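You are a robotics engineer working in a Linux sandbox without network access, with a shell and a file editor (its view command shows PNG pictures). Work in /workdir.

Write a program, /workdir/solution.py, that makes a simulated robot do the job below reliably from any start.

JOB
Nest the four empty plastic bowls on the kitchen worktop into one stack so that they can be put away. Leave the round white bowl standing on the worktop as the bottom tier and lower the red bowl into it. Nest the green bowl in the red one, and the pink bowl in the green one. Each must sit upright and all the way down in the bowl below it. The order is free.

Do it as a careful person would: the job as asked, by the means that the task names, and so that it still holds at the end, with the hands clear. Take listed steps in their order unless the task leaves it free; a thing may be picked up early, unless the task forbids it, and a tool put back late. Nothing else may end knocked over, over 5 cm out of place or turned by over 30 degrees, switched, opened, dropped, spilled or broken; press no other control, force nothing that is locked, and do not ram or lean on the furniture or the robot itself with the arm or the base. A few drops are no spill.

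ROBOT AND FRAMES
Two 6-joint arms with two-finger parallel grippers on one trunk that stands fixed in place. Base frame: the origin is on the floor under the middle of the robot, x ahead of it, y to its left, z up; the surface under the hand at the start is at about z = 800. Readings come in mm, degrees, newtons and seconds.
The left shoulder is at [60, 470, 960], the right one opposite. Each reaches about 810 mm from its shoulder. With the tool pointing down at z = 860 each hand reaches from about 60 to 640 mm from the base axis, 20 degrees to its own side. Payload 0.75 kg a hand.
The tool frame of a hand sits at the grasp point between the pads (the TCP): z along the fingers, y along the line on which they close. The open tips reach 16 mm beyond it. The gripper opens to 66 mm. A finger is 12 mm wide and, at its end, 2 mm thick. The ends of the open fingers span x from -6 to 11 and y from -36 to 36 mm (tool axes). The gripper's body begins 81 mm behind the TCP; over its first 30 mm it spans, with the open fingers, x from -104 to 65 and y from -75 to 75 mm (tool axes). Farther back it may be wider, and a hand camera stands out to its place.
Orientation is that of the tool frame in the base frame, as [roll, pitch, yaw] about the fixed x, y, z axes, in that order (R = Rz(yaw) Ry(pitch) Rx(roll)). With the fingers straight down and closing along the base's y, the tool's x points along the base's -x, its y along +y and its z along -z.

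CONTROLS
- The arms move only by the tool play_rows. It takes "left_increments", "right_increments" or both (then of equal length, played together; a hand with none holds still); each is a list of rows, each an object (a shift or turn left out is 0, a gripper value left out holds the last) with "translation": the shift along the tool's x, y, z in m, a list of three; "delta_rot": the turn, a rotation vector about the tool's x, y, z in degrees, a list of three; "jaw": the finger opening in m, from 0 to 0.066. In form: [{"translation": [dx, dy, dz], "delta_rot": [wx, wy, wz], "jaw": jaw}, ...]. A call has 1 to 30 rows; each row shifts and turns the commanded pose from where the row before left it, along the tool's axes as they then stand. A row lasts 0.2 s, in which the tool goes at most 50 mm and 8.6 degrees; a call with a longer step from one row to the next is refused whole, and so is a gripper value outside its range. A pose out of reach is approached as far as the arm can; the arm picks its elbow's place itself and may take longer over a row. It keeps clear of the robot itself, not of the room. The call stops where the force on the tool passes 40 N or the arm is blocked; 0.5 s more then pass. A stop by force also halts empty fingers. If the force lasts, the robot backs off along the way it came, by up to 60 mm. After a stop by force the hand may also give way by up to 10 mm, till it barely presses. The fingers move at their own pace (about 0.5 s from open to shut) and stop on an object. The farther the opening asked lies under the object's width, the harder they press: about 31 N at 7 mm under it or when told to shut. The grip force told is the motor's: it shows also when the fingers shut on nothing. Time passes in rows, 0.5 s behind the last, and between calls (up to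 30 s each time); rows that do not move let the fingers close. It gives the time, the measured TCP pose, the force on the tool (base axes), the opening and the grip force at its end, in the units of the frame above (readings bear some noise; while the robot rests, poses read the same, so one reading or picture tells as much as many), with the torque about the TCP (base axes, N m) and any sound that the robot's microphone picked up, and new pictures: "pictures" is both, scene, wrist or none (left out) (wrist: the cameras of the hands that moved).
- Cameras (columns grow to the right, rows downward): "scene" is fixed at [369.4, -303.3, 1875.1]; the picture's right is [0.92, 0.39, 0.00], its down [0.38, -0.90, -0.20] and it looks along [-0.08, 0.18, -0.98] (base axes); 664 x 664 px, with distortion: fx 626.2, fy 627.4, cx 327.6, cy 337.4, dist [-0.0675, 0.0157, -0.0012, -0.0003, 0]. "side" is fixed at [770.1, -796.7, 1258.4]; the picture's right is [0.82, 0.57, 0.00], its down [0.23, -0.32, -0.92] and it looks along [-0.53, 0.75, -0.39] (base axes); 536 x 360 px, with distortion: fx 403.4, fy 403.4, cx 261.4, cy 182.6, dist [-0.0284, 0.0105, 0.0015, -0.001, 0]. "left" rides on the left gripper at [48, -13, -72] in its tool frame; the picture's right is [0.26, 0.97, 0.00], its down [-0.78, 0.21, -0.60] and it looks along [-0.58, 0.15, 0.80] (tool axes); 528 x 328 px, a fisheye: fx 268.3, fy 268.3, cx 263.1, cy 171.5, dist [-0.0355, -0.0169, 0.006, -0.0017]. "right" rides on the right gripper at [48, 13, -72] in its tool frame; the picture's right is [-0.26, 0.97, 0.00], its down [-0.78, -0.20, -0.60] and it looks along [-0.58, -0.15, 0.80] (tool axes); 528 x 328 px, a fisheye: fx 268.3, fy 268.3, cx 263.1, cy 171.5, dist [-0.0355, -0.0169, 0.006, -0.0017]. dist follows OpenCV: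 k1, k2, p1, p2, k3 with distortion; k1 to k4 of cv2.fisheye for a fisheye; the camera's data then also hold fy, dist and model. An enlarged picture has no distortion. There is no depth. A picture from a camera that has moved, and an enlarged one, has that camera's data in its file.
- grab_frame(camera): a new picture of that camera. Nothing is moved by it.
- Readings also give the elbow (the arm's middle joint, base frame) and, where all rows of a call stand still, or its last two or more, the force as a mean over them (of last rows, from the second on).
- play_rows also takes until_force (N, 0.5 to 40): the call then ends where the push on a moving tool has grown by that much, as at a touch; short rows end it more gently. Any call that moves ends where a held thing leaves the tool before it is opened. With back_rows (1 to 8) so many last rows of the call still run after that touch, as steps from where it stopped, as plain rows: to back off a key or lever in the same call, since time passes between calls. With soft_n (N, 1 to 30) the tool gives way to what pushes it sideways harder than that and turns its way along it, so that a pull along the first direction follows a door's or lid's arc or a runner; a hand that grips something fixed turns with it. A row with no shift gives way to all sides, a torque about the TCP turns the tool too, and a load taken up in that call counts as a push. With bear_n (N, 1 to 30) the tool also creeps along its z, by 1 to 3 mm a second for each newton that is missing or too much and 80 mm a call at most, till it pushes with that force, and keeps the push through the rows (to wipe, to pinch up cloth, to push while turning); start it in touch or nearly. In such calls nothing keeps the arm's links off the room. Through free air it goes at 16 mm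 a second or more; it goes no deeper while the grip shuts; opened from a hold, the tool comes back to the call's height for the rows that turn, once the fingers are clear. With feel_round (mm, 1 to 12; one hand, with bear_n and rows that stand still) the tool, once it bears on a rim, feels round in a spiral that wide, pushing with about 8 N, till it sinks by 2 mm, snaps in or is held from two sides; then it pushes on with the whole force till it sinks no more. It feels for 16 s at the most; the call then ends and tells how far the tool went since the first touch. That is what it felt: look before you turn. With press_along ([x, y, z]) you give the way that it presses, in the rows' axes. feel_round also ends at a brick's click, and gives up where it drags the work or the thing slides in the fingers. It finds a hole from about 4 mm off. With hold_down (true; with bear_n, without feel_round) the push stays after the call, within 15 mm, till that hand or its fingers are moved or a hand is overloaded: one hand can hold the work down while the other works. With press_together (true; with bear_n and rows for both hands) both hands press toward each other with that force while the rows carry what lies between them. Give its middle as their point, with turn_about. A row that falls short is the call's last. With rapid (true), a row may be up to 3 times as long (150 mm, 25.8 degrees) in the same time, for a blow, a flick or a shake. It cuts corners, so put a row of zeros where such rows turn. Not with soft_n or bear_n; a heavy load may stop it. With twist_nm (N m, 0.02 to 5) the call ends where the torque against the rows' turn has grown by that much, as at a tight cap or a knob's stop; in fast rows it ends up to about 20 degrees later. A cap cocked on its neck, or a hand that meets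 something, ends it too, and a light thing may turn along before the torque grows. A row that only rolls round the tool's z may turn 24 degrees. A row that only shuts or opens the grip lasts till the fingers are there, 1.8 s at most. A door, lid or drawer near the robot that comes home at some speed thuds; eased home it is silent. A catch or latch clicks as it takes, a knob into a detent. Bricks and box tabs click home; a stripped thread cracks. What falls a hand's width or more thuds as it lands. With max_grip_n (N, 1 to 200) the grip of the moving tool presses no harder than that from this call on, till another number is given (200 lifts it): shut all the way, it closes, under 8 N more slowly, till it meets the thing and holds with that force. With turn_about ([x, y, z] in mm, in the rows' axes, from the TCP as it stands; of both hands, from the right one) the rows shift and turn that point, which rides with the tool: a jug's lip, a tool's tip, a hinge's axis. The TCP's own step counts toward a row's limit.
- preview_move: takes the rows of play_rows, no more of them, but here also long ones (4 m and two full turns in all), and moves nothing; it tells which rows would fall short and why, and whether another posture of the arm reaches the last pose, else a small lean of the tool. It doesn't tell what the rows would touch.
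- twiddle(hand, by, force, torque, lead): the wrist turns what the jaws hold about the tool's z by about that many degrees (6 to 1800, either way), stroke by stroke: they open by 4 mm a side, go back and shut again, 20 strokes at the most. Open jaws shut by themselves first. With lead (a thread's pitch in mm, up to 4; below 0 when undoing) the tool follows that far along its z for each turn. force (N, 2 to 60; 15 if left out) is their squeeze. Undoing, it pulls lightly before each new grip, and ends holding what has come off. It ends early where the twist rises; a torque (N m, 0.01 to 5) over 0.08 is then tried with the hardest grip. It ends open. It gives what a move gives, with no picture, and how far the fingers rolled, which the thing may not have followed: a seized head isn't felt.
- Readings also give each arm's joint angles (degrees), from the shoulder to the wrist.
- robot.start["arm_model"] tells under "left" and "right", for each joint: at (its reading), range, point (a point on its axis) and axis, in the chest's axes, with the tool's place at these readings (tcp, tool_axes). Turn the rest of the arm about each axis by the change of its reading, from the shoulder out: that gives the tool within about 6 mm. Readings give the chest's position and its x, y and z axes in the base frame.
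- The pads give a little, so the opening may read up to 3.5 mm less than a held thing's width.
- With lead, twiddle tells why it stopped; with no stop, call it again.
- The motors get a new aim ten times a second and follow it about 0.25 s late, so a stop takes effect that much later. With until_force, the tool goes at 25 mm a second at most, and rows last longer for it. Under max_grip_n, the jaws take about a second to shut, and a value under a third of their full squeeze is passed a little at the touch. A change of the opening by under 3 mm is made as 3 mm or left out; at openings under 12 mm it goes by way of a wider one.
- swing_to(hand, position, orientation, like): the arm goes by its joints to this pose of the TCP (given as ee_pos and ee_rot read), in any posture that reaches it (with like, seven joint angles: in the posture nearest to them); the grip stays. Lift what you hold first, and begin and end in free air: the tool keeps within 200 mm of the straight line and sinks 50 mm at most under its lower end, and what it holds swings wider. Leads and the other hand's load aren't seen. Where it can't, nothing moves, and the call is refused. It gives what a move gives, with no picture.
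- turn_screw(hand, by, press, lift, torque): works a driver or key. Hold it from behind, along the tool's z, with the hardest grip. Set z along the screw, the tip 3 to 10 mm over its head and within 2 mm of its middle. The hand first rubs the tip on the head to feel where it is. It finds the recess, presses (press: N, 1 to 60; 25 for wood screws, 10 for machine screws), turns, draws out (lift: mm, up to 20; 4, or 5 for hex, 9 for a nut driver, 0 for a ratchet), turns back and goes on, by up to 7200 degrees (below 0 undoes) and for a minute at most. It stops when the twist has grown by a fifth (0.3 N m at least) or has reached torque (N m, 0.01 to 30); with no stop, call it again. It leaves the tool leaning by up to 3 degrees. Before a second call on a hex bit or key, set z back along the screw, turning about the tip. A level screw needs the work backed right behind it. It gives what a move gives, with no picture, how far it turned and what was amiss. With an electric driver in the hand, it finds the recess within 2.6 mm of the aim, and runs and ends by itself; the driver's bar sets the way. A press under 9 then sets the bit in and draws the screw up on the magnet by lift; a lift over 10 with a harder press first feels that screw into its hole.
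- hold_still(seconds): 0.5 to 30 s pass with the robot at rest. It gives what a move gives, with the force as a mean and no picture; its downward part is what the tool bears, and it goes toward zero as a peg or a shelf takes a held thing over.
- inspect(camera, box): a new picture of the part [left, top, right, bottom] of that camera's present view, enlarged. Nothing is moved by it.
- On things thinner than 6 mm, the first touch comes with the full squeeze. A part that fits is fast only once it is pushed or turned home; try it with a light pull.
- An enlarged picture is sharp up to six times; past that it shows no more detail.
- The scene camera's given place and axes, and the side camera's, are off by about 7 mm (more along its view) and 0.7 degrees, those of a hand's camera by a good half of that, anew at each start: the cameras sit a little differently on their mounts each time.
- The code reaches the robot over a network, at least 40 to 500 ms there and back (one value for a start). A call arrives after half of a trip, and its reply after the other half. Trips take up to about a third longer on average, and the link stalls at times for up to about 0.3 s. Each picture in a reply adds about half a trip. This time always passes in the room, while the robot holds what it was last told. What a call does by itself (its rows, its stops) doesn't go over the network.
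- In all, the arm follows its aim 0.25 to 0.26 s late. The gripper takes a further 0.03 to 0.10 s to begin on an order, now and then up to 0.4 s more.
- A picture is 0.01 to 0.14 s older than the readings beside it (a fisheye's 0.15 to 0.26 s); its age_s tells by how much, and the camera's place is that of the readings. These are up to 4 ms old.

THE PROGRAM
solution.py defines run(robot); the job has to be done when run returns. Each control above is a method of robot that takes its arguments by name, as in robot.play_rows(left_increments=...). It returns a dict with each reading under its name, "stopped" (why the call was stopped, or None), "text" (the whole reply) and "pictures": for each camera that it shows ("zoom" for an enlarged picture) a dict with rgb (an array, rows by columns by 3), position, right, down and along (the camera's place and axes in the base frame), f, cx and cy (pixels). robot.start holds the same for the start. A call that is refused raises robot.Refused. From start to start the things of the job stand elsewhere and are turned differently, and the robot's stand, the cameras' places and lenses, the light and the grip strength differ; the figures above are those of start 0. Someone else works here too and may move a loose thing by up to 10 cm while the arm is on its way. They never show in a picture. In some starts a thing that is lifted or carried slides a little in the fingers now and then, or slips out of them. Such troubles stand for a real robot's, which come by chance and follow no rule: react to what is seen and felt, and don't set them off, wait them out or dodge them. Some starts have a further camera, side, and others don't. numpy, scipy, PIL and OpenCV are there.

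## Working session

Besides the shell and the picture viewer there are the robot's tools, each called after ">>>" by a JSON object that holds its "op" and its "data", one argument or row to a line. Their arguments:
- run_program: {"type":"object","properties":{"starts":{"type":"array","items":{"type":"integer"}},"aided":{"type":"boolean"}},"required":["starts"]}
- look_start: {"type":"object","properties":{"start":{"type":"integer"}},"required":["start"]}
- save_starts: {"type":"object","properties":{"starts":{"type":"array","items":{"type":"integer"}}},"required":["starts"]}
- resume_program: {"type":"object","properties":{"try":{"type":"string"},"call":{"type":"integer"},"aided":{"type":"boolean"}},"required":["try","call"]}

Start 0 reads:
clock: 0.0
left_ee_pos: [282.9, 64.8, 1056.2]
left_ee_rot: [179.2, -0.4, 179.9]
left_ft_force: [0.4, 0.0, 0.4]
left_moment: [-0.05, -0.02, 0.01]
left_width: 66.0
left_grip_force: 0.0
left_joint angles: [61.2, 22.1, 0.0, 60.1, 0.1, 98.6, 61.0]
left_elbow: [140.9, 322.9, 1214.9]
right_ee_pos: [338.7, -245.1, 1106.9]
right_ee_rot: [-179.7, -0.6, 180.0]
right_ft_force: [0.7, -0.1, 0.3]
right_moment: [-0.06, 0.03, -0.01]
right_width: 66.0
right_grip_force: 0.0
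right_joint angles: [38.8, 0.9, 0.0, 80.0, 0.2, 99.8, 38.8]
right_elbow: [109.9, -430.0, 1259.1]
chest position: [0.0, -0.2, 960.0]
chest axes: [[1.0, -0.0002, 0.0], [0.0002, 1.0, 0.0], [0.0, 0.0, 1.0]]
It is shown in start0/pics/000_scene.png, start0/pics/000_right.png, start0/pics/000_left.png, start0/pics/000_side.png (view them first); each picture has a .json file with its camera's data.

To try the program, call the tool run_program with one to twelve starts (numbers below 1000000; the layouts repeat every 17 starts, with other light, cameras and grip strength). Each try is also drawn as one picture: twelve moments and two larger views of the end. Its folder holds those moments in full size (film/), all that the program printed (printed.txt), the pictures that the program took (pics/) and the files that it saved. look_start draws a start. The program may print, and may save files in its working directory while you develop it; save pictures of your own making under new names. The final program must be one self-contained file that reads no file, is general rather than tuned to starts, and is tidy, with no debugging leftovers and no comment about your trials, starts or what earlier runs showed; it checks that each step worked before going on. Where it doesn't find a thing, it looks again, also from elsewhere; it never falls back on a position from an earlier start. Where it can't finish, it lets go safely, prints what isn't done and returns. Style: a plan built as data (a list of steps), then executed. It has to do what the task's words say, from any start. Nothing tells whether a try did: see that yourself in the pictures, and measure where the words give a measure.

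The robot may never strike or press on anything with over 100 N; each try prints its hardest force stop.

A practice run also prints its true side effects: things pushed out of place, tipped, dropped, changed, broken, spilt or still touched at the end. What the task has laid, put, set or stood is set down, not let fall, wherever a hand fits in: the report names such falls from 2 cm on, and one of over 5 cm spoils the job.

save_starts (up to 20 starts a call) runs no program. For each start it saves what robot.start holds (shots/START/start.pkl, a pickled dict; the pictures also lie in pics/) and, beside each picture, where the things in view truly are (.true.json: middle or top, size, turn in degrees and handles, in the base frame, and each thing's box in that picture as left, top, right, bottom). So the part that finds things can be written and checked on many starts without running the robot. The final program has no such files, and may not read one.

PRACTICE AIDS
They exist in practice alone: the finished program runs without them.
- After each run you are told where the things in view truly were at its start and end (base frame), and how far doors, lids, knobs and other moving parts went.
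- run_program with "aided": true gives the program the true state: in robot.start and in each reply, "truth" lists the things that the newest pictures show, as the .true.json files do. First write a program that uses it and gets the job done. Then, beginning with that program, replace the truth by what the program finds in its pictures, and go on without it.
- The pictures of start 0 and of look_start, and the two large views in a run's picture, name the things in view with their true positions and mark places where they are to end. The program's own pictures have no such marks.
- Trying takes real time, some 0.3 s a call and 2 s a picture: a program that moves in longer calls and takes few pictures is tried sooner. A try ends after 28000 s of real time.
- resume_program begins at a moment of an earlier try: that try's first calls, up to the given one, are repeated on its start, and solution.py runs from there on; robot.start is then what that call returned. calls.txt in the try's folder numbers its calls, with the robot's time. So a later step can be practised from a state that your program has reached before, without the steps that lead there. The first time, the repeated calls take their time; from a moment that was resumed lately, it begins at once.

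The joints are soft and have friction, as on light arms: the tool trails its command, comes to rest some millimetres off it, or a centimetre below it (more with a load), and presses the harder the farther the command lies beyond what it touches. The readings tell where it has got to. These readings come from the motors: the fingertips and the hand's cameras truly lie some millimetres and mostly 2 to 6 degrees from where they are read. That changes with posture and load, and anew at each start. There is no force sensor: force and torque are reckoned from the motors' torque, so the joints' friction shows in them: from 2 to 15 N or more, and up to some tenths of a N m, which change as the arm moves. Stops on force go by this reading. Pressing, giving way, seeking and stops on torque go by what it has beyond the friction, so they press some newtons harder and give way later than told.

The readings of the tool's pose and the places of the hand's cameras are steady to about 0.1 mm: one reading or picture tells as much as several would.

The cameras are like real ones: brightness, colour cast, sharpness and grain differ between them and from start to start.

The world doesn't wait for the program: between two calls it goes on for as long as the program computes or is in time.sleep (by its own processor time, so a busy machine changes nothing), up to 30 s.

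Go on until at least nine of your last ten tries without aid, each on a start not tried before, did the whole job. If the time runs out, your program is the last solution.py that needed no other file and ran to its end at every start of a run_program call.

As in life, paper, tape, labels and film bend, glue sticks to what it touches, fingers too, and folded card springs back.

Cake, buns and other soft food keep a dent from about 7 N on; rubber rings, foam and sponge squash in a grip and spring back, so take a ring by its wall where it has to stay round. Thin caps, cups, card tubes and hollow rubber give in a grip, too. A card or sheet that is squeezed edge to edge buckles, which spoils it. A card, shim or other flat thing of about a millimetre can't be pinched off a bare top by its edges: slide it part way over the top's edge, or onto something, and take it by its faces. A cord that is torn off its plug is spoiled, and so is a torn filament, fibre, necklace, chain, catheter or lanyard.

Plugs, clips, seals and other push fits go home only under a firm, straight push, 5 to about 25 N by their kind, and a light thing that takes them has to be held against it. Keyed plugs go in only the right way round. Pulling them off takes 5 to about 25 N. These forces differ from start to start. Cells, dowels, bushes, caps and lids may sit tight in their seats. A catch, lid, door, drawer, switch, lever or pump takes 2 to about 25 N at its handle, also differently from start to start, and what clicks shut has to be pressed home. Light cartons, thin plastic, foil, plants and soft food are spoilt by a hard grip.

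```bash
cd /workdir; ls -laR . | head -50; for f in start0/pics/*.json; do echo $f; cat $f; echo; done; nproc; free -g; python3 -c "import cv2, scipy, numpy; print(cv2.__version__, scipy.__version__, numpy.__version__)"; pip list 2>/dev/null
```

```text
.:
total 16
drwxr-xr-x  4 agent agent 4096 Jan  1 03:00 .
drwxr-xr-x 22 root  root  4096 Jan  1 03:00 ..
drwxr-xr-x  2 agent agent 4096 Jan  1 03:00 pics
drwxr-xr-x  3 agent agent 4096 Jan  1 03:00 start0

./pics:
total 8
drwxr-xr-x 2 agent agent 4096 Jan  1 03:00 .
drwxr-xr-x 4 agent agent 4096 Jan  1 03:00 ..

./start0:
total 12
drwxr-xr-x 3 agent agent 4096 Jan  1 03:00 .
drwxr-xr-x 4 agent agent 4096 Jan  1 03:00 ..
drwxr-xr-x 2 agent agent 4096 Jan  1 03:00 pics

./start0/pics:
total 1464
drwxr-xr-x 2 agent agent   4096 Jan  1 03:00 .
drwxr-xr-x 3 agent agent   4096 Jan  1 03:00 ..
-rw-r--r-- 1 agent agent    271 Jan  1  1970 000_left.json
-rw-r--r-- 1 agent agent 261558 Jan  1  1970 000_left.png
-rw-r--r-- 1 agent agent    276 Jan  1  1970 000_right.json
-rw-r--r-- 1 agent agent 269424 Jan  1  1970 000_right.png
-rw-r--r-- 1 agent agent    275 Jan  1  1970 000_scene.json
-rw-r--r-- 1 agent agent 629927 Jan  1  1970 000_scene.png
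-rw-r--r-- 1 agent agent    272 Jan  1  1970 000_side.json
-rw-r--r-- 1 agent agent 307673 Jan  1  1970 000_side.png
start0/pics/000_left.json
{"position": [234.7, 51.9, 1129.2], "right": [-0.2534, 0.9672, 0.0167], "down": [0.7807, 0.1944, 0.594], "along": [0.5713, 0.1635, -0.8043], "f": 268.3, "cx": 263.1, "cy": 171.5, "fy": 268.3, "dist": [-0.0355, -0.0169, 0.006, -0.0017], "model": "fisheye", "age_s": 0.202}
start0/pics/000_right.json
{"position": [290.3, -232.3, 1179.4], "right": [0.2562, 0.9666, -0.0056], "down": [0.7815, -0.2036, 0.5897], "along": [0.5689, -0.1555, -0.8076], "f": 268.3, "cx": 263.1, "cy": 171.5, "fy": 268.3, "dist": [-0.0355, -0.0169, 0.006, -0.0017], "model": "fisheye", "age_s": 0.204}
start0/pics/000_scene.json
{"position": [369.4, -303.3, 1875.1], "right": [0.9201, 0.3917, 0.0], "down": [0.3839, -0.902, -0.1976], "along": [-0.0774, 0.1818, -0.9803], "f": 626.2, "cx": 327.6, "cy": 337.4, "fy": 627.4, "dist": [-0.0675, 0.0157, -0.0012, -0.0003, 0], "model": "radial", "age_s": 0.042}
start0/pics/000_side.json
{"position": [770.1, -796.7, 1258.4], "right": [0.8204, 0.5718, 0.0], "down": [0.2253, -0.3232, -0.9191], "along": [-0.5256, 0.754, -0.3939], "f": 403.4, "cx": 261.4, "cy": 182.6, "fy": 403.4, "dist": [-0.0284, 0.0105, 0.0015, -0.001, 0], "model": "radial", "age_s": 0.09}
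2
               total        used        free      shared  buff/cache   available
Mem:               3           0           3           0           0           3
Swap:              0           0           0
4.12.0 1.16.1 2.3.5
```

View /workdir/start0/pics/000_scene.png

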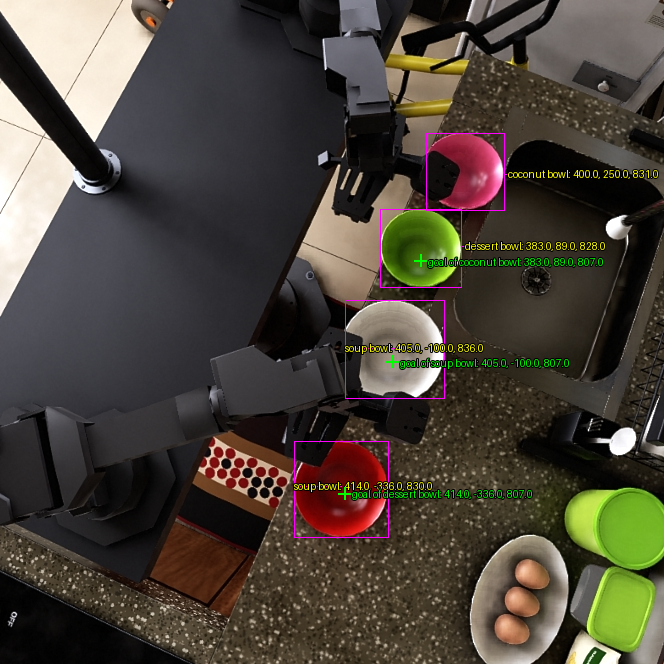

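View /workdir/start0/pics/000_right.png

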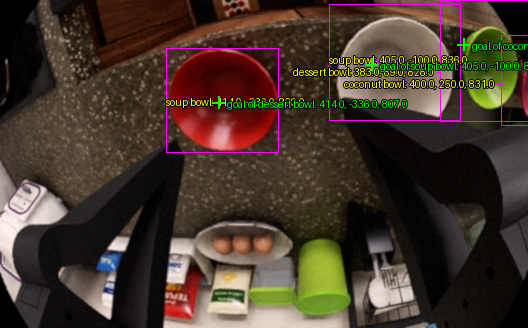

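View /workdir/start0/pics/000_left.png

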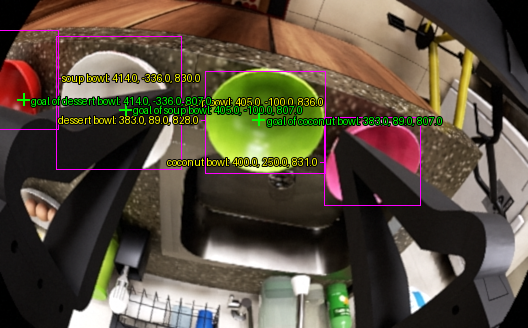

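View /workdir/start0/pics/000_side.png

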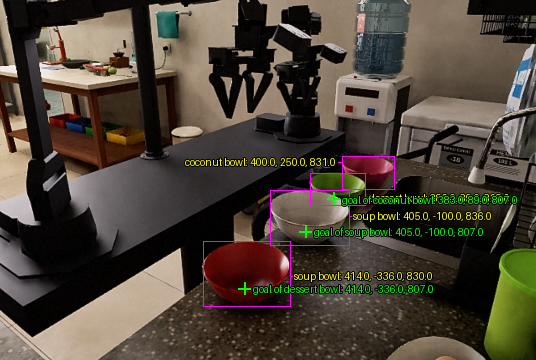

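>>> {"op": "save_starts", "data": {
  "starts": [0,1,2,3,4,5,6,7,8,9,10,11,12,13,14,15,16]
}}

```text
shots/0: start.pkl, pics/000_scene.true.json, pics/000_right.true.json, pics/000_left.true.json, pics/000_side.true.json
shots/1: start.pkl, pics/000_scene.true.json, pics/000_right.true.json, pics/000_left.true.json, pics/000_side.true.json
shots/2: start.pkl, pics/000_scene.true.json, pics/000_right.true.json, pics/000_left.true.json, pics/000_side.true.json
shots/3: start.pkl, pics/000_scene.true.json, pics/000_right.true.json, pics/000_left.true.json, pics/000_side.true.json
shots/4: start.pkl, pics/000_scene.true.json, pics/000_right.true.json, pics/000_left.true.json, pics/000_side.true.json
shots/5: start.pkl, pics/000_scene.true.json, pics/000_right.true.json, pics/000_left.true.json, pics/000_side.true.json
shots/6: start.pkl, pics/000_scene.true.json, pics/000_right.true.json, pics/000_left.true.json, pics/000_side.true.json
shots/7: start.pkl, pics/000_scene.true.json, pics/000_right.true.json, pics/000_left.true.json, pics/000_side.true.json
shots/8: start.pkl, pics/000_scene.true.json, pics/000_right.true.json, pics/000_left.true.json, pics/000_side.true.json
shots/9: start.pkl, pics/000_scene.true.json, pics/000_right.true.json, pics/000_left.true.json, pics/000_side.true.json
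shots/10: start.pkl, pics/000_scene.true.json, pics/000_right.true.json, pics/000_left.true.json, pics/000_side.true.json
shots/11: start.pkl, pics/000_scene.true.json, pics/000_right.true.json, pics/000_left.true.json, pics/000_side.true.json
shots/12: start.pkl, pics/000_scene.true.json, pics/000_right.true.json, pics/000_left.true.json, pics/000_side.true.json
shots/13: start.pkl, pics/000_scene.true.json, pics/000_right.true.json, pics/000_left.true.json, pics/000_side.true.json
shots/14: start.pkl, pics/000_scene.true.json, pics/000_right.true.json, pics/000_left.true.json, pics/000_side.true.json
shots/15: start.pkl, pics/000_scene.true.json, pics/000_right.true.json, pics/000_left.true.json, pics/000_side.true.json
shots/16: start.pkl, pics/000_scene.true.json, pics/000_right.true.json, pics/000_left.true.json, pics/000_side.true.json
```

```bash
cd /workdir; ls -R shots/0; cat shots/0/pics/000_scene.true.json; echo; python3 -c "
import pickle, numpy as np
s=pickle.load(open('shots/0/start.pkl','rb'))
for k,v in s.items():
    if k=='pictures':
        for c,p in v.items(): print(c,{a:(b if a!='rgb' else (b.shape,b.dtype)) for a,b in p.items()})
    else: print(k,':',v)
"
```

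```text
shots/0:
pics
start.pkl

shots/0/pics:
000_left.json
000_left.png
000_left.true.json
000_right.json
000_right.png
000_right.true.json
000_scene.json
000_scene.png
000_scene.true.json
000_side.json
000_side.png
000_side.true.json
{"time_s": 0.0, "things": [{"name": "soup bowl", "centre": [414.0, -336.0, 830.0], "size": [150.0, 143.0, 59.0], "yaw": -141.0, "tilt": 0, "foot_top_z": [800.0, 859.0], "box": [294, 441, 388, 537]}, {"name": "soup bowl", "centre": [405.0, -100.0, 836.0], "size": [170.0, 162.0, 71.0], "yaw": -90.0, "tilt": 0, "foot_top_z": [800.0, 871.0], "box": [345, 300, 444, 398]}, {"name": "dessert bowl", "centre": [383.0, 89.0, 828.0], "size": [140.0, 133.0, 56.0], "yaw": -85.0, "tilt": 0, "foot_top_z": [800.0, 856.0], "box": [380, 209, 461, 287]}, {"name": "coconut bowl", "centre": [400.0, 250.0, 831.0], "size": [144.0, 137.0, 61.0], "yaw": -90.0, "tilt": 0, "foot_top_z": [800.0, 861.0], "box": [426, 133, 504, 210]}]}
stopped : None
text : clock: 0.0
left_ee_pos: [282.9, 64.8, 1056.2]
left_ee_rot: [179.2, -0.4, 179.9]
left_ft_force: [0.4, 0.0, 0.4]
left_moment: [-0.05, -0.02, 0.01]
left_width: 66.0
left_grip_force: 0.0
left_joint angles: [61.2, 22.1, 0.0, 60.1, 0.1, 98.6, 61.0]
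left_elbow: [140.9, 322.9, 1214.9]
right_ee_pos: [338.7, -245.1, 1106.9]
right_ee_rot: [-179.7, -0.6, 180.0]
right_ft_force: [0.7, -0.1, 0.3]
right_moment: [-0.06, 0.03, -0.01]
right_width: 66.0
right_grip_force: 0.0
right_joint angles: [38.8, 0.9, 0.0, 80.0, 0.2, 99.8, 38.8]
right_elbow: [109.9, -430.0, 1259.1]
chest position: [0.0, -0.2, 960.0]
chest axes: [[1.0, -0.0002, 0.0], [0.0002, 1.0, 0.0], [0.0, 0.0, 1.0]]
clock : 0.0
left_ee_pos : [282.9, 64.8, 1056.2]
left_ee_rot : [179.2, -0.4, 179.9]
left_ft_force : [0.4, 0.0, 0.4]
left_moment : [-0.05, -0.02, 0.01]
left_width : 66.0
left_grip_force : 0.0
left_joint angles : [61.2, 22.1, 0.0, 60.1, 0.1, 98.6, 61.0]
left_elbow : [140.9, 322.9, 1214.9]
right_ee_pos : [338.7, -245.1, 1106.9]
right_ee_rot : [-179.7, -0.6, 180.0]
right_ft_force : [0.7, -0.1, 0.3]
right_moment : [-0.06, 0.03, -0.01]
right_width : 66.0
right_grip_force : 0.0
right_joint angles : [38.8, 0.9, 0.0, 80.0, 0.2, 99.8, 38.8]
right_elbow : [109.9, -430.0, 1259.1]
chest position : [0.0, -0.2, 960.0]
chest axes : [[1.0, -0.0002, 0.0], [0.0002, 1.0, 0.0], [0.0, 0.0, 1.0]]
scene {'position': array([ 369.4, -303.3, 1875.1]), 'right': array([0.9201, 0.3917, 0.    ]), 'down': array([ 0.3839, -0.902 , -0.1976]), 'along': array([-0.0774,  0.1818, -0.9803]), 'f': 626.2, 'cx': 327.6, 'cy': 337.4, 'fy': 627.4, 'dist': array([-0.0675,  0.0157, -0.0012, -0.0003,  0.    ]), 'model': 'radial', 'age_s': 0.042, 'rgb': ((664, 664, 3), dtype('uint8'))}
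right {'position': array([ 290.3, -232.3, 1179.4]), 'right': array([ 0.2562,  0.9666, -0.0056]), 'down': array([ 0.7815, -0.2036,  0.5897]), 'along': array([ 0.5689, -0.1555, -0.8076]), 'f': 268.3, 'cx': 263.1, 'cy': 171.5, 'fy': 268.3, 'dist': array([-0.0355, -0.0169,  0.006 , -0.0017]), 'model': 'fisheye', 'age_s': 0.204, 'rgb': ((328, 528, 3), dtype('uint8'))}
left {'position': array([ 234.7,   51.9, 1129.2]), 'right': array([-0.2534,  0.9672,  0.0167]), 'down': array([0.7807, 0.1944, 0.594 ]), 'along': array([ 0.5713,  0.1635, -0.8043]), 'f': 268.3, 'cx': 263.1, 'cy': 171.5, 'fy': 268.3, 'dist': array([-0.0355, -0.0169,  0.006 , -0.0017]), 'model': 'fisheye', 'age_s': 0.202, 'rgb': ((328, 528, 3), dtype('uint8'))}
side {'position': array([ 770.1, -796.7, 1258.4]), 'right': array([0.8204, 0.5718, 0.    ]), 'down': array([ 0.2253, -0.3232, -0.9191]), 'along': array([-0.5256,  0.754 , -0.3939]), 'f': 403.4, 'cx': 261.4, 'cy': 182.6, 'fy': 403.4, 'dist': array([-0.0284,  0.0105,  0.0015, -0.001 ,  0.    ]), 'model': 'radial', 'age_s': 0.09, 'rgb': ((360, 536, 3), dtype('uint8'))}
arm_model : {'left': {'at': [61.18, 22.15, 0.0, 60.12, 0.05, 98.62, 61.04], 'range': [[-175.0, 175.0], [-104.0, 70.0], [0.0, 0.0], [2.0, 178.0], [-175.0, 175.0], [-105.0, 126.0], [-175.0, 175.0]], 'point': [[60.0, 470.0, -48.0], [60.0, 470.0, 0.0], [60.0, 470.0, 0.0], [141.1, 322.6, 255.4], [236.7, 149.0, 282.3], [284.4, 62.1, 295.8], [283.6, 63.5, 191.0]], 'axis': [[0.0, 0.0, -1.0], [0.8761, 0.4821, 0.0], [0.0, 0.0, 0.0], [0.8761, 0.4821, 0.0], [-0.4777, 0.8682, -0.1345], [0.8762, 0.482, -0.0009], [0.0083, -0.0131, 0.9999]], 'slides': [False, False, False, False, False, False, False], 'tcp': [282.8, 64.8, 96.1], 'tool_axes': [[-1.0, 0.0016, 0.0075], [0.0017, 0.9999, 0.0131], [-0.0075, 0.0131, -0.9999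]]}, 'right': {'at': [38.85, 0.88, 0.0, 80.02, 0.15, 99.78, 38.77], 'range': [[-175.0, 175.0], [-104.0, 70.0], [0.0, 0.0], [2.0, 178.0], [-175.0, 175.0], [-105.0, 126.0], [-175.0, 175.0]], 'point': [[60.0, -470.0, -48.1], [60.0, -470.0, 0.0], [60.0, -470.0, 0.0], [110.0, -429.8, 299.1], [263.8, -305.9, 330.7], [340.7, -244.0, 346.5], [339.5, -244.5, 241.8]], 'axis': [[0.0, 0.0, 1.0], [-0.6272, 0.7788, 0.0], [0.0, 0.0, 0.0], [-0.6272, 0.7788, 0.0], [0.769, 0.6193, 0.1582], [-0.6276, 0.7786, 0.0026], [-0.0108, -0.0054, -0.9999]], 'slides': [False, False, False, False, False, False, False], 'tcp': [338.6, -245.0, 146.8], 'tool_axes': [[-1.0, -0.0009, 0.01], [-0.0009, 1.0, -0.0053], [-0.01, -0.0054, -0.9999]]}}
```

```bash
cd /workdir; python3 -c "
import pickle, numpy as np, json, cv2
ims=[]
for i in range(17):
    s=pickle.load(open(f'shots/{i}/start.pkl','rb'))
    t={}
    for c in s['pictures']:
        for th in json.load(open(f'shots/{i}/pics/000_{c}.true.json'))['things']:
            t[(th['name'],tuple(th['centre']))]=th
    print(i,list(s['pictures']),s['left_ee_pos'],s['right_ee_pos'],s['chest position'],s['arm_model']['left']['point'][1], s['pictures']['scene']['position'], s['pictures']['scene']['rgb'].shape, s['pictures']['scene']['f'])
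    for th in t.values(): print('    ',th['name'],th['centre'],th['size'],th['yaw'],th['foot_top_z'])
    im=cv2.resize(s['pictures']['scene']['rgb'],(500,500),interpolation=cv2.INTER_AREA)[:,:,::-1].copy()
    cv2.putText(im,str(i),(10,30),0,1,(0,255,255),2)
    ims.append(im)
ims.append(np.zeros_like(ims[0]))
for k in range(2):
    cv2.imwrite(f'pics/m{k}.png',np.vstack([np.hstack(ims[k*9+r*3:k*9+r*3+3]) for r in range(3)]))
"
```

```text
0 ['scene', 'right', 'left', 'side'] [282.9, 64.8, 1056.2] [338.7, -245.1, 1106.9] [0.0, -0.2, 960.0] [60.0, 470.0, 0.0] [ 369.4 -303.3 1875.1] (664, 664, 3) 626.2
     soup bowl [414.0, -336.0, 830.0] [150.0, 143.0, 59.0] -141.0 [800.0, 859.0]
     soup bowl [405.0, -100.0, 836.0] [170.0, 162.0, 71.0] -90.0 [800.0, 871.0]
     dessert bowl [383.0, 89.0, 828.0] [140.0, 133.0, 56.0] -85.0 [800.0, 856.0]
     coconut bowl [400.0, 250.0, 831.0] [144.0, 137.0, 61.0] -90.0 [800.0, 861.0]
1 ['scene', 'right', 'left', 'side'] [277.0, 86.2, 1096.5] [297.0, -192.3, 1102.2] [-0.2, 0.1, 960.1] [60.0, 470.0, 0.0] [ 401.7 -268.1 1893.1] (664, 664, 3) 620.0
     soup bowl [428.0, -360.0, 830.0] [150.0, 143.0, 59.0] -151.0 [800.0, 859.0]
     soup bowl [405.0, -100.0, 836.0] [170.0, 162.0, 71.0] -90.0 [800.0, 871.0]
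     dessert bowl [400.0, 80.0, 828.0] [140.0, 133.0, 56.0] -90.0 [800.0, 856.0]
     coconut bowl [400.0, 250.0, 831.0] [144.0, 137.0, 61.0] -90.0 [800.0, 861.0]
2 ['scene', 'right', 'left', 'side'] [280.3, 76.1, 1101.4] [295.5, -195.8, 1138.5] [0.1, -0.0, 960.0] [60.0, 470.0, 0.0] [ 471.3 -177.2 1927.4] (664, 664, 3) 557.6
     soup bowl [474.0, -374.0, 830.0] [150.0, 143.0, 59.0] -171.0 [800.0, 859.0]
     soup bowl [466.0, -142.0, 836.0] [170.0, 162.0, 71.0] 21.0 [800.0, 871.0]
     dessert bowl [436.0, 61.0, 828.0] [140.0, 133.0, 56.0] -88.0 [800.0, 856.0]
     coconut bowl [455.0, 315.0, 831.0] [144.0, 137.0, 61.0] -85.0 [800.0, 861.0]
3 ['scene', 'right', 'left', 'side'] [280.8, 73.8, 1077.7] [304.3, -182.2, 1101.7] [0.0, -0.0, 960.0] [60.0, 470.0, 0.0] [ 365.3 -185.  1925.3] (664, 664, 3) 633.7
     soup bowl [500.0, -401.0, 830.0] [150.0, 143.0, 59.0] -83.0 [800.0, 859.0]
     soup bowl [587.0, -120.0, 836.0] [170.0, 162.0, 71.0] -103.0 [800.0, 871.0]
     dessert bowl [450.0, 80.0, 828.0] [140.0, 133.0, 56.0] -90.0 [800.0, 856.0]
     coconut bowl [446.0, 316.0, 831.0] [144.0, 137.0, 61.0] -179.0 [800.0, 861.0]
4 ['scene', 'right', 'left', 'side'] [277.6, 85.6, 1096.7] [352.3, -225.5, 1057.7] [0.1, -0.0, 960.2] [60.0, 470.0, 0.0] [ 593.8 -453.8 2170.8] (664, 664, 3) 826.7
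     soup bowl [521.0, -333.0, 830.0] [150.0, 143.0, 59.0] -89.0 [800.0, 859.0]
     soup bowl [536.0, -150.0, 836.0] [170.0, 162.0, 71.0] -84.0 [800.0, 871.0]
     dessert bowl [496.0, 51.0, 828.0] [140.0, 133.0, 56.0] 117.0 [800.0, 856.0]
     coconut bowl [501.0, 293.0, 831.0] [144.0, 137.0, 61.0] -117.0 [800.0, 861.0]
5 ['scene', 'right', 'left', 'side'] [273.7, 95.2, 1057.0] [362.7, -208.0, 1058.1] [-0.1, 0.1, 960.0] [60.0, 470.0, 0.0] [ 399.3 -365.9 2221.5] (664, 664, 3) 826.7
     soup bowl [536.0, -328.0, 830.0] [150.0, 143.0, 59.0] -94.0 [800.0, 859.0]
     soup bowl [455.0, -100.0, 836.0] [170.0, 162.0, 71.0] -90.0 [800.0, 871.0]
     dessert bowl [450.0, 80.0, 828.0] [140.0, 133.0, 56.0] -90.0 [800.0, 856.0]
     coconut bowl [453.0, 275.0, 831.0] [144.0, 137.0, 61.0] -80.0 [800.0, 861.0]
6 ['scene', 'right', 'left', 'side'] [269.5, 107.8, 1102.0] [302.4, -184.7, 1107.0] [0.0, 0.1, 960.0] [60.0, 470.0, 0.0] [ 431.6 -306.3 1923.3] (664, 664, 3) 602.1
     soup bowl [428.0, -360.0, 830.0] [150.0, 143.0, 59.0] -21.0 [800.0, 859.0]
     soup bowl [405.0, -100.0, 836.0] [170.0, 162.0, 71.0] -90.0 [800.0, 871.0]
     dessert bowl [399.0, 127.0, 828.0] [140.0, 133.0, 56.0] 81.0 [800.0, 856.0]
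     coconut bowl [398.0, 381.0, 831.0] [144.0, 137.0, 61.0] -117.0 [800.0, 861.0]
7 ['scene', 'right', 'left', 'side'] [330.7, 127.0, 1056.7] [302.7, -185.0, 1104.2] [-0.1, 0.1, 960.1] [60.0, 470.0, 0.0] [ 452.8  408.5 2187. ] (664, 664, 3) 826.7
     soup bowl [489.0, -299.0, 830.0] [150.0, 143.0, 59.0] 110.0 [800.0, 859.0]
     soup bowl [455.0, -100.0, 836.0] [170.0, 162.0, 71.0] -90.0 [800.0, 871.0]
     dessert bowl [442.0, 92.0, 828.0] [140.0, 133.0, 56.0] -105.0 [800.0, 856.0]
     coconut bowl [457.0, 291.0, 831.0] [144.0, 137.0, 61.0] 94.0 [800.0, 861.0]
8 ['scene', 'right', 'left', 'side'] [316.7, 159.5, 1057.3] [263.4, -122.5, 1107.1] [-0.1, -0.1, 960.1] [60.0, 470.0, 0.0] [ 305.5 -297.  2260.7] (664, 664, 3) 826.7
     soup bowl [510.0, -305.0, 830.0] [150.0, 143.0, 59.0] -163.0 [800.0, 859.0]
     soup bowl [403.0, -67.0, 836.0] [170.0, 162.0, 71.0] -82.0 [800.0, 871.0]
     dessert bowl [389.0, 125.0, 828.0] [140.0, 133.0, 56.0] -165.0 [800.0, 856.0]
     coconut bowl [401.0, 332.0, 831.0] [144.0, 137.0, 61.0] -165.0 [800.0, 861.0]
9 ['scene', 'right', 'left', 'side'] [276.9, 86.7, 1056.4] [295.0, -196.0, 1137.9] [0.0, -0.1, 959.9] [60.0, 470.0, 0.0] [ 542.8 -378.  2241.2] (664, 664, 3) 824.5
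     soup bowl [527.0, -357.0, 830.0] [150.0, 143.0, 59.0] 59.0 [800.0, 859.0]
     soup bowl [455.0, -100.0, 836.0] [170.0, 162.0, 71.0] -90.0 [800.0, 871.0]
     dessert bowl [450.0, 80.0, 828.0] [140.0, 133.0, 56.0] -90.0 [800.0, 856.0]
     coconut bowl [446.0, 262.0, 831.0] [144.0, 137.0, 61.0] -72.0 [800.0, 861.0]
10 ['scene', 'right', 'left', 'side'] [326.8, 137.1, 1056.8] [316.4, -728.4, 1045.4] [-0.2, -0.1, 960.1] [60.0, 470.0, 0.0] [ 382.2 -459.2 2000.2] (664, 664, 3) 826.7
     soup bowl [530.0, -306.0, 830.0] [150.0, 143.0, 59.0] 13.0 [800.0, 859.0]
     soup bowl [526.0, -80.0, 836.0] [170.0, 162.0, 71.0] 94.0 [800.0, 871.0]
     dessert bowl [517.0, 121.0, 828.0] [140.0, 133.0, 56.0] -1.0 [800.0, 856.0]
     coconut bowl [502.0, 322.0, 831.0] [144.0, 137.0, 61.0] -74.0 [800.0, 861.0]
     saucepan [232.0, -968.0, 948.0] [263.0, 181.0, 179.0] -140.0 [858.0, 1037.0]Traceback (most recent call last):
  File "<string>", line 11, in <module>
    for th in t.values(): print('    ',th['name'],th['centre'],th['size'],th['yaw'],th['foot_top_z'])
                                                               ~~^^^^^^^^
KeyError: 'size'
```

View /workdir/pics/m0.png

```text
The path /workdir/pics/m0.png does not exist. Please provide a valid path.
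```

View /workdir/pics/m1.png

```text
The path /workdir/pics/m1.png does not exist. Please provide a valid path.
```

```bash
cd /workdir; python3 -c "
import pickle, numpy as np, json, cv2
ims=[]
for i in range(17):
    s=pickle.load(open(f'shots/{i}/start.pkl','rb'))
    t={}
    for c in s['pictures']:
        for th in json.load(open(f'shots/{i}/pics/000_{c}.true.json'))['things']:
            t[(th['name'],str(th.get('centre')))]=th
    if i>=10:
      print(i,list(s['pictures']),s['left_ee_pos'],s['right_ee_pos'],s['chest position'],s['arm_model']['left']['point'][1], s['pictures']['scene']['position'], s['pictures']['scene']['rgb'].shape, s['pictures']['scene']['f'])
      for th in t.values(): 
        if 'size' in th: print('    ',th['name'],th['centre'],th['size'],th['yaw'],th['foot_top_z'])
        else: print(th)
    im=cv2.resize(s['pictures']['scene']['rgb'],(500,500),interpolation=cv2.INTER_AREA)[:,:,::-1].copy()
    cv2.putText(im,str(i),(10,30),0,1,(0,255,255),2)
    ims.append(im)
ims.append(np.zeros_like(ims[0]))
for k in range(2):
    cv2.imwrite(f'pics/m{k}.png',np.vstack([np.hstack(ims[k*9+r*3:k*9+r*3+3]) for r in range(3)]))
"
```

```text
10 ['scene', 'right', 'left', 'side'] [326.8, 137.1, 1056.8] [316.4, -728.4, 1045.4] [-0.2, -0.1, 960.1] [60.0, 470.0, 0.0] [ 382.2 -459.2 2000.2] (664, 664, 3) 826.7
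     soup bowl [530.0, -306.0, 830.0] [150.0, 143.0, 59.0] 13.0 [800.0, 859.0]
     soup bowl [526.0, -80.0, 836.0] [170.0, 162.0, 71.0] 94.0 [800.0, 871.0]
     dessert bowl [517.0, 121.0, 828.0] [140.0, 133.0, 56.0] -1.0 [800.0, 856.0]
     coconut bowl [502.0, 322.0, 831.0] [144.0, 137.0, 61.0] -74.0 [800.0, 861.0]
     saucepan [232.0, -968.0, 948.0] [263.0, 181.0, 179.0] -140.0 [858.0, 1037.0]
{'name': 'back burner knob', 'centre': [70.0, -748.0, 823.0], 'handles': [[70.0, -748.0, 827.0]], 'moves': 'turns', 'axis': [0.0, 0.0, -1.0], 'pivot': [70.0, -748.0, 808.0], 'now': 0.0, 'shut_open': [0.0, 160.0]}
{'name': 'rice cooker lever', 'centre': [604.0, -950.0, 868.0], 'moves': 'slides', 'axis': [0.0, 0.0, -1.0], 'now': -0.0, 'shut_open': [0.0, 18.0], 'box': [265, 133, 273, 136]}
{'name': 'front burner knob', 'centre': [-60.0, -748.0, 823.0], 'handles': [[-60.0, -748.0, 827.0]], 'moves': 'turns', 'axis': [0.0, 0.0, -1.0], 'pivot': [-60.0, -748.0, 808.0], 'now': 0.0, 'shut_open': [0.0, 160.0], 'box': [416, 159, 424, 163]}
     oil bottle cap [750.0, -828.0, 991.0] [42.0, 42.0, 20.0] -90.0 [981.0, 1001.0]
11 ['scene', 'right', 'left', 'side'] [278.7, 80.7, 1057.5] [309.0, -173.0, 1057.7] [-0.0, -0.0, 960.1] [60.0, 470.0, 0.0] [ 535.   -14.4 2239.4] (664, 664, 3) 826.7
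     soup bowl [405.0, -305.0, 830.0] [150.0, 143.0, 59.0] 122.0 [800.0, 859.0]
     soup bowl [405.0, -100.0, 836.0] [170.0, 162.0, 71.0] -90.0 [800.0, 871.0]
     dessert bowl [400.0, 80.0, 828.0] [140.0, 133.0, 56.0] -90.0 [800.0, 856.0]
     coconut bowl [395.0, 277.0, 831.0] [144.0, 137.0, 61.0] 167.0 [800.0, 861.0]
12 ['scene', 'right', 'left', 'side'] [265.4, 117.5, 1108.4] [327.2, -717.0, 1044.0] [-0.0, 0.1, 959.9] [60.0, 470.0, 0.0] [  95.8 -148.6 2013.6] (664, 664, 3) 457.8
     soup bowl [555.0, -281.0, 830.0] [150.0, 143.0, 59.0] -86.0 [800.0, 859.0]
     soup bowl [557.0, -81.0, 836.0] [170.0, 162.0, 71.0] 85.0 [800.0, 871.0]
     dessert bowl [508.0, 131.0, 828.0] [140.0, 133.0, 56.0] -92.0 [800.0, 856.0]
     coconut bowl [495.0, 388.0, 831.0] [144.0, 137.0, 61.0] -162.0 [800.0, 861.0]
     saucepan [232.0, -968.0, 948.0] [263.0, 181.0, 179.0] -140.0 [858.0, 1037.0]
{'name': 'back burner knob', 'centre': [70.0, -748.0, 823.0], 'handles': [[70.0, -748.0, 827.0]], 'moves': 'turns', 'axis': [0.0, 0.0, -1.0], 'pivot': [70.0, -748.0, 808.0], 'now': 0.0, 'shut_open': [0.0, 160.0], 'box': [317, 110, 326, 116]}
{'name': 'rice cooker lever', 'centre': [603.0, -950.0, 868.0], 'moves': 'slides', 'axis': [0.0, 0.0, -1.0], 'now': -0.0, 'shut_open': [0.0, 18.0]}
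     oil bottle cap [750.0, -828.0, 991.0] [42.0, 42.0, 20.0] -90.0 [981.0, 1001.0]
{'name': 'front burner knob', 'centre': [-60.0, -748.0, 823.0], 'handles': [[-60.0, -748.0, 827.0]], 'moves': 'turns', 'axis': [0.0, 0.0, -1.0], 'pivot': [-60.0, -748.0, 808.0], 'now': 0.0, 'shut_open': [0.0, 160.0]}
13 ['scene', 'right', 'left', 'side'] [286.1, 47.6, 1055.7] [312.7, -166.4, 1057.4] [0.1, -0.1, 959.9] [60.0, 470.0, 0.0] [ 465.  -199.5 1883.3] (664, 664, 3) 691.1
     soup bowl [465.0, -334.0, 830.0] [150.0, 143.0, 59.0] -178.0 [800.0, 859.0]
     soup bowl [455.0, -150.0, 836.0] [170.0, 162.0, 71.0] -90.0 [800.0, 871.0]
     dessert bowl [450.0, 30.0, 828.0] [140.0, 133.0, 56.0] -90.0 [800.0, 856.0]
     coconut bowl [449.0, 266.0, 831.0] [144.0, 137.0, 61.0] -53.0 [800.0, 861.0]
14 ['scene', 'right', 'left', 'side'] [281.7, 70.0, 1083.2] [309.2, -173.2, 1057.8] [0.1, -0.2, 960.1] [60.0, 470.0, 0.0] [ 436.  -248.  1878.2] (664, 664, 3) 636.7
     soup bowl [475.0, -329.0, 830.0] [150.0, 143.0, 59.0] 86.0 [800.0, 859.0]
     soup bowl [405.0, -100.0, 836.0] [170.0, 162.0, 71.0] -90.0 [800.0, 871.0]
     dessert bowl [400.0, 80.0, 828.0] [140.0, 133.0, 56.0] -90.0 [800.0, 856.0]
     coconut bowl [391.0, 265.0, 831.0] [144.0, 137.0, 61.0] -177.0 [800.0, 861.0]
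     steel fork [725.0, -100.0, 889.0] [170.0, 24.0, 6.0] -178.0 [804.0, 974.0]
15 ['scene', 'right', 'left', 'side'] [285.3, 51.7, 1056.5] [353.7, -223.4, 1057.6] [-0.0, -0.1, 960.0] [60.0, 470.0, 0.0] [ 321.9 -207.5 2323.3] (664, 664, 3) 826.7
     soup bowl [496.0, -410.0, 830.0] [150.0, 143.0, 59.0] -150.0 [800.0, 859.0]
     soup bowl [437.0, -146.0, 836.0] [170.0, 162.0, 71.0] -91.0 [800.0, 871.0]
     dessert bowl [387.0, 29.0, 828.0] [140.0, 133.0, 56.0] -88.0 [800.0, 856.0]
     coconut bowl [395.0, 304.0, 831.0] [144.0, 137.0, 61.0] 170.0 [800.0, 861.0]
     steel fork [725.0, -150.0, 889.0] [170.0, 24.0, 6.0] -178.0 [804.0, 974.0]
     rice paddle [760.0, -160.0, 899.0] [190.0, 40.0, 7.0] 0.0 [804.0, 993.0]
16 ['scene', 'right', 'left', 'side'] [282.5, 66.9, 1056.4] [315.1, -160.5, 1057.6] [0.1, -0.2, 959.9] [60.0, 470.0, 0.0] [ 363.6 -425.  2226.5] (664, 664, 3) 826.7
     soup bowl [507.0, -340.0, 830.0] [150.0, 143.0, 59.0] -27.0 [800.0, 859.0]
     soup bowl [455.0, -100.0, 836.0] [170.0, 162.0, 71.0] -90.0 [800.0, 871.0]
     dessert bowl [462.0, 131.0, 828.0] [140.0, 133.0, 56.0] -5.0 [800.0, 856.0]
     coconut bowl [456.0, 309.0, 831.0] [144.0, 137.0, 61.0] 97.0 [800.0, 861.0]
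```

View /workdir/pics/m0.png

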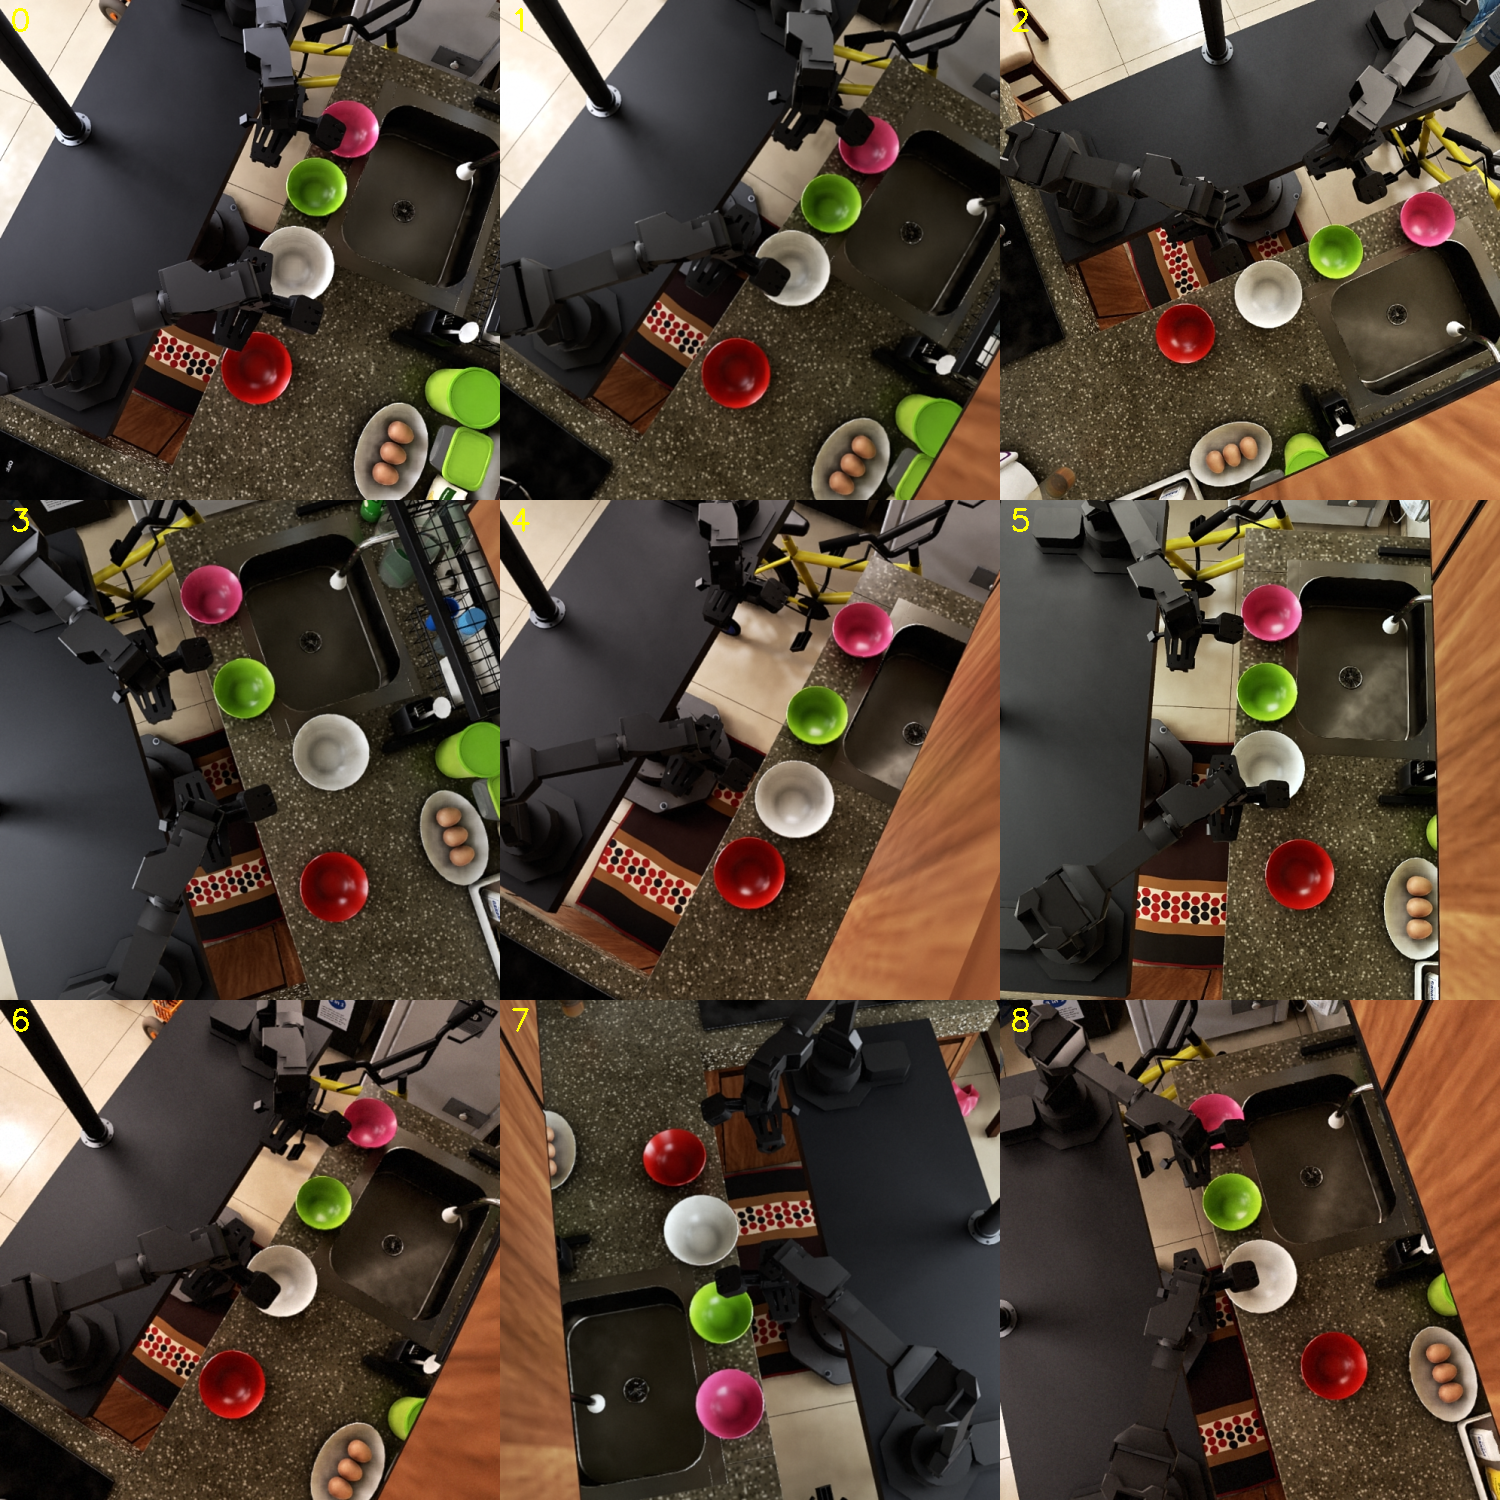

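View /workdir/pics/m1.png

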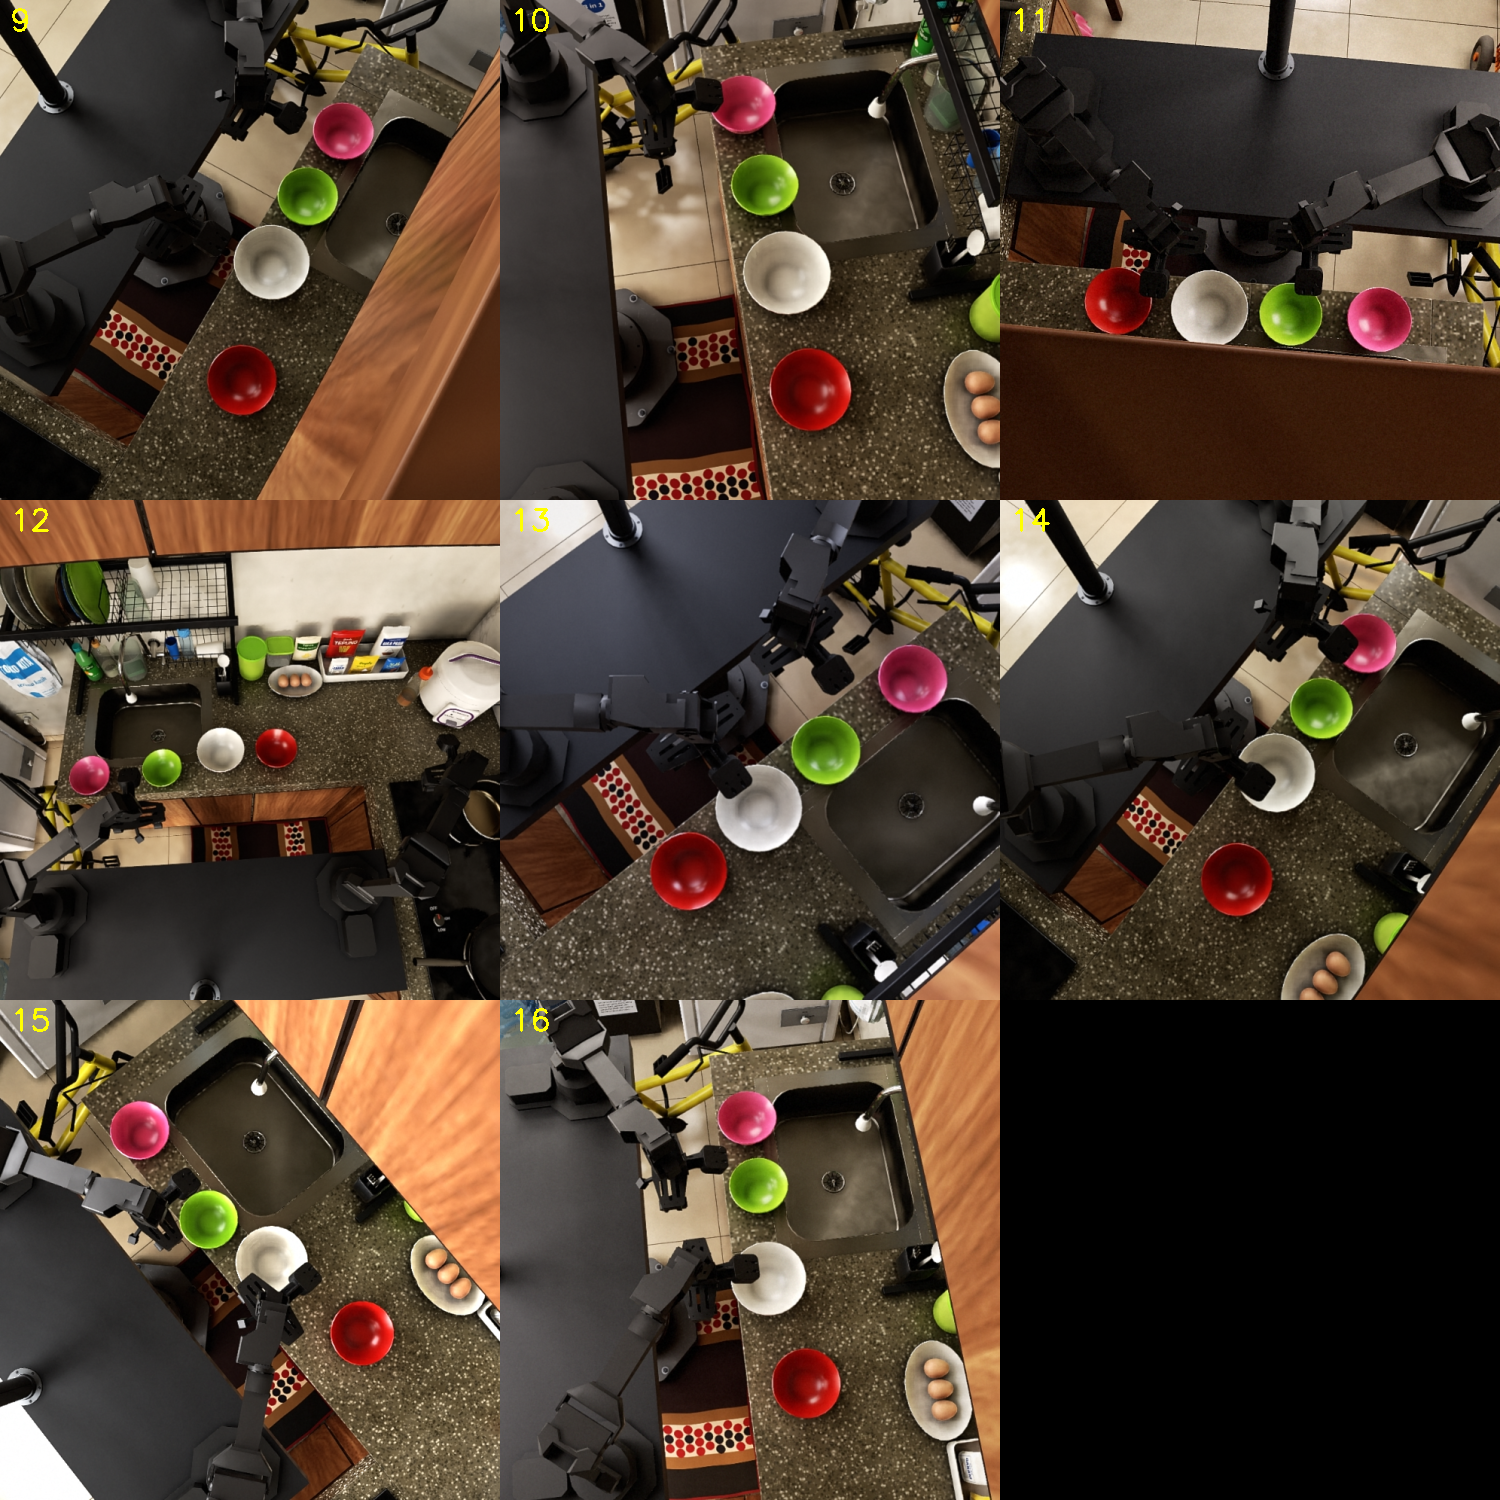

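```bash
cd /workdir; cat > solution.py <<'EOF'
import numpy as np, pickle
def run(robot):
    print([m for m in dir(robot) if not m.startswith('_')])
    print(robot.start.get('truth'))
    for cam, box in [('side',[195,230,305,315]),('side',[260,180,360,255]),('side',[300,145,405,215]),('side',[190,0,350,140]),('scene',[335,290,455,410])]:
        r = robot.inspect(camera=cam, box=box)
        print(r['text'])
        print({k:(v if k!='rgb' else v.shape) for k,v in r['pictures']['zoom'].items()})
    r = robot.inspect(camera='left', box=[180,50,350,190])
    print({k:(v if k!='rgb' else v.shape) for k,v in r['pictures']['zoom'].items()})
    r = robot.play_rows(left_increments=[{'jaw':0.0}]*3, right_increments=[{'jaw':0.0}]*3, pictures='both')
    print(r['text'])
    print(r.keys())
    r = robot.inspect(camera='side', box=[190,0,350,140])
    r = robot.preview_move(left_increments=[{'translation':[-0.5,-0.2,0.1]}])
    print(r)
    r = robot.grab_frame(camera='left')
    print(r['text'], r.keys())
EOF
```

```text
(no output)
```

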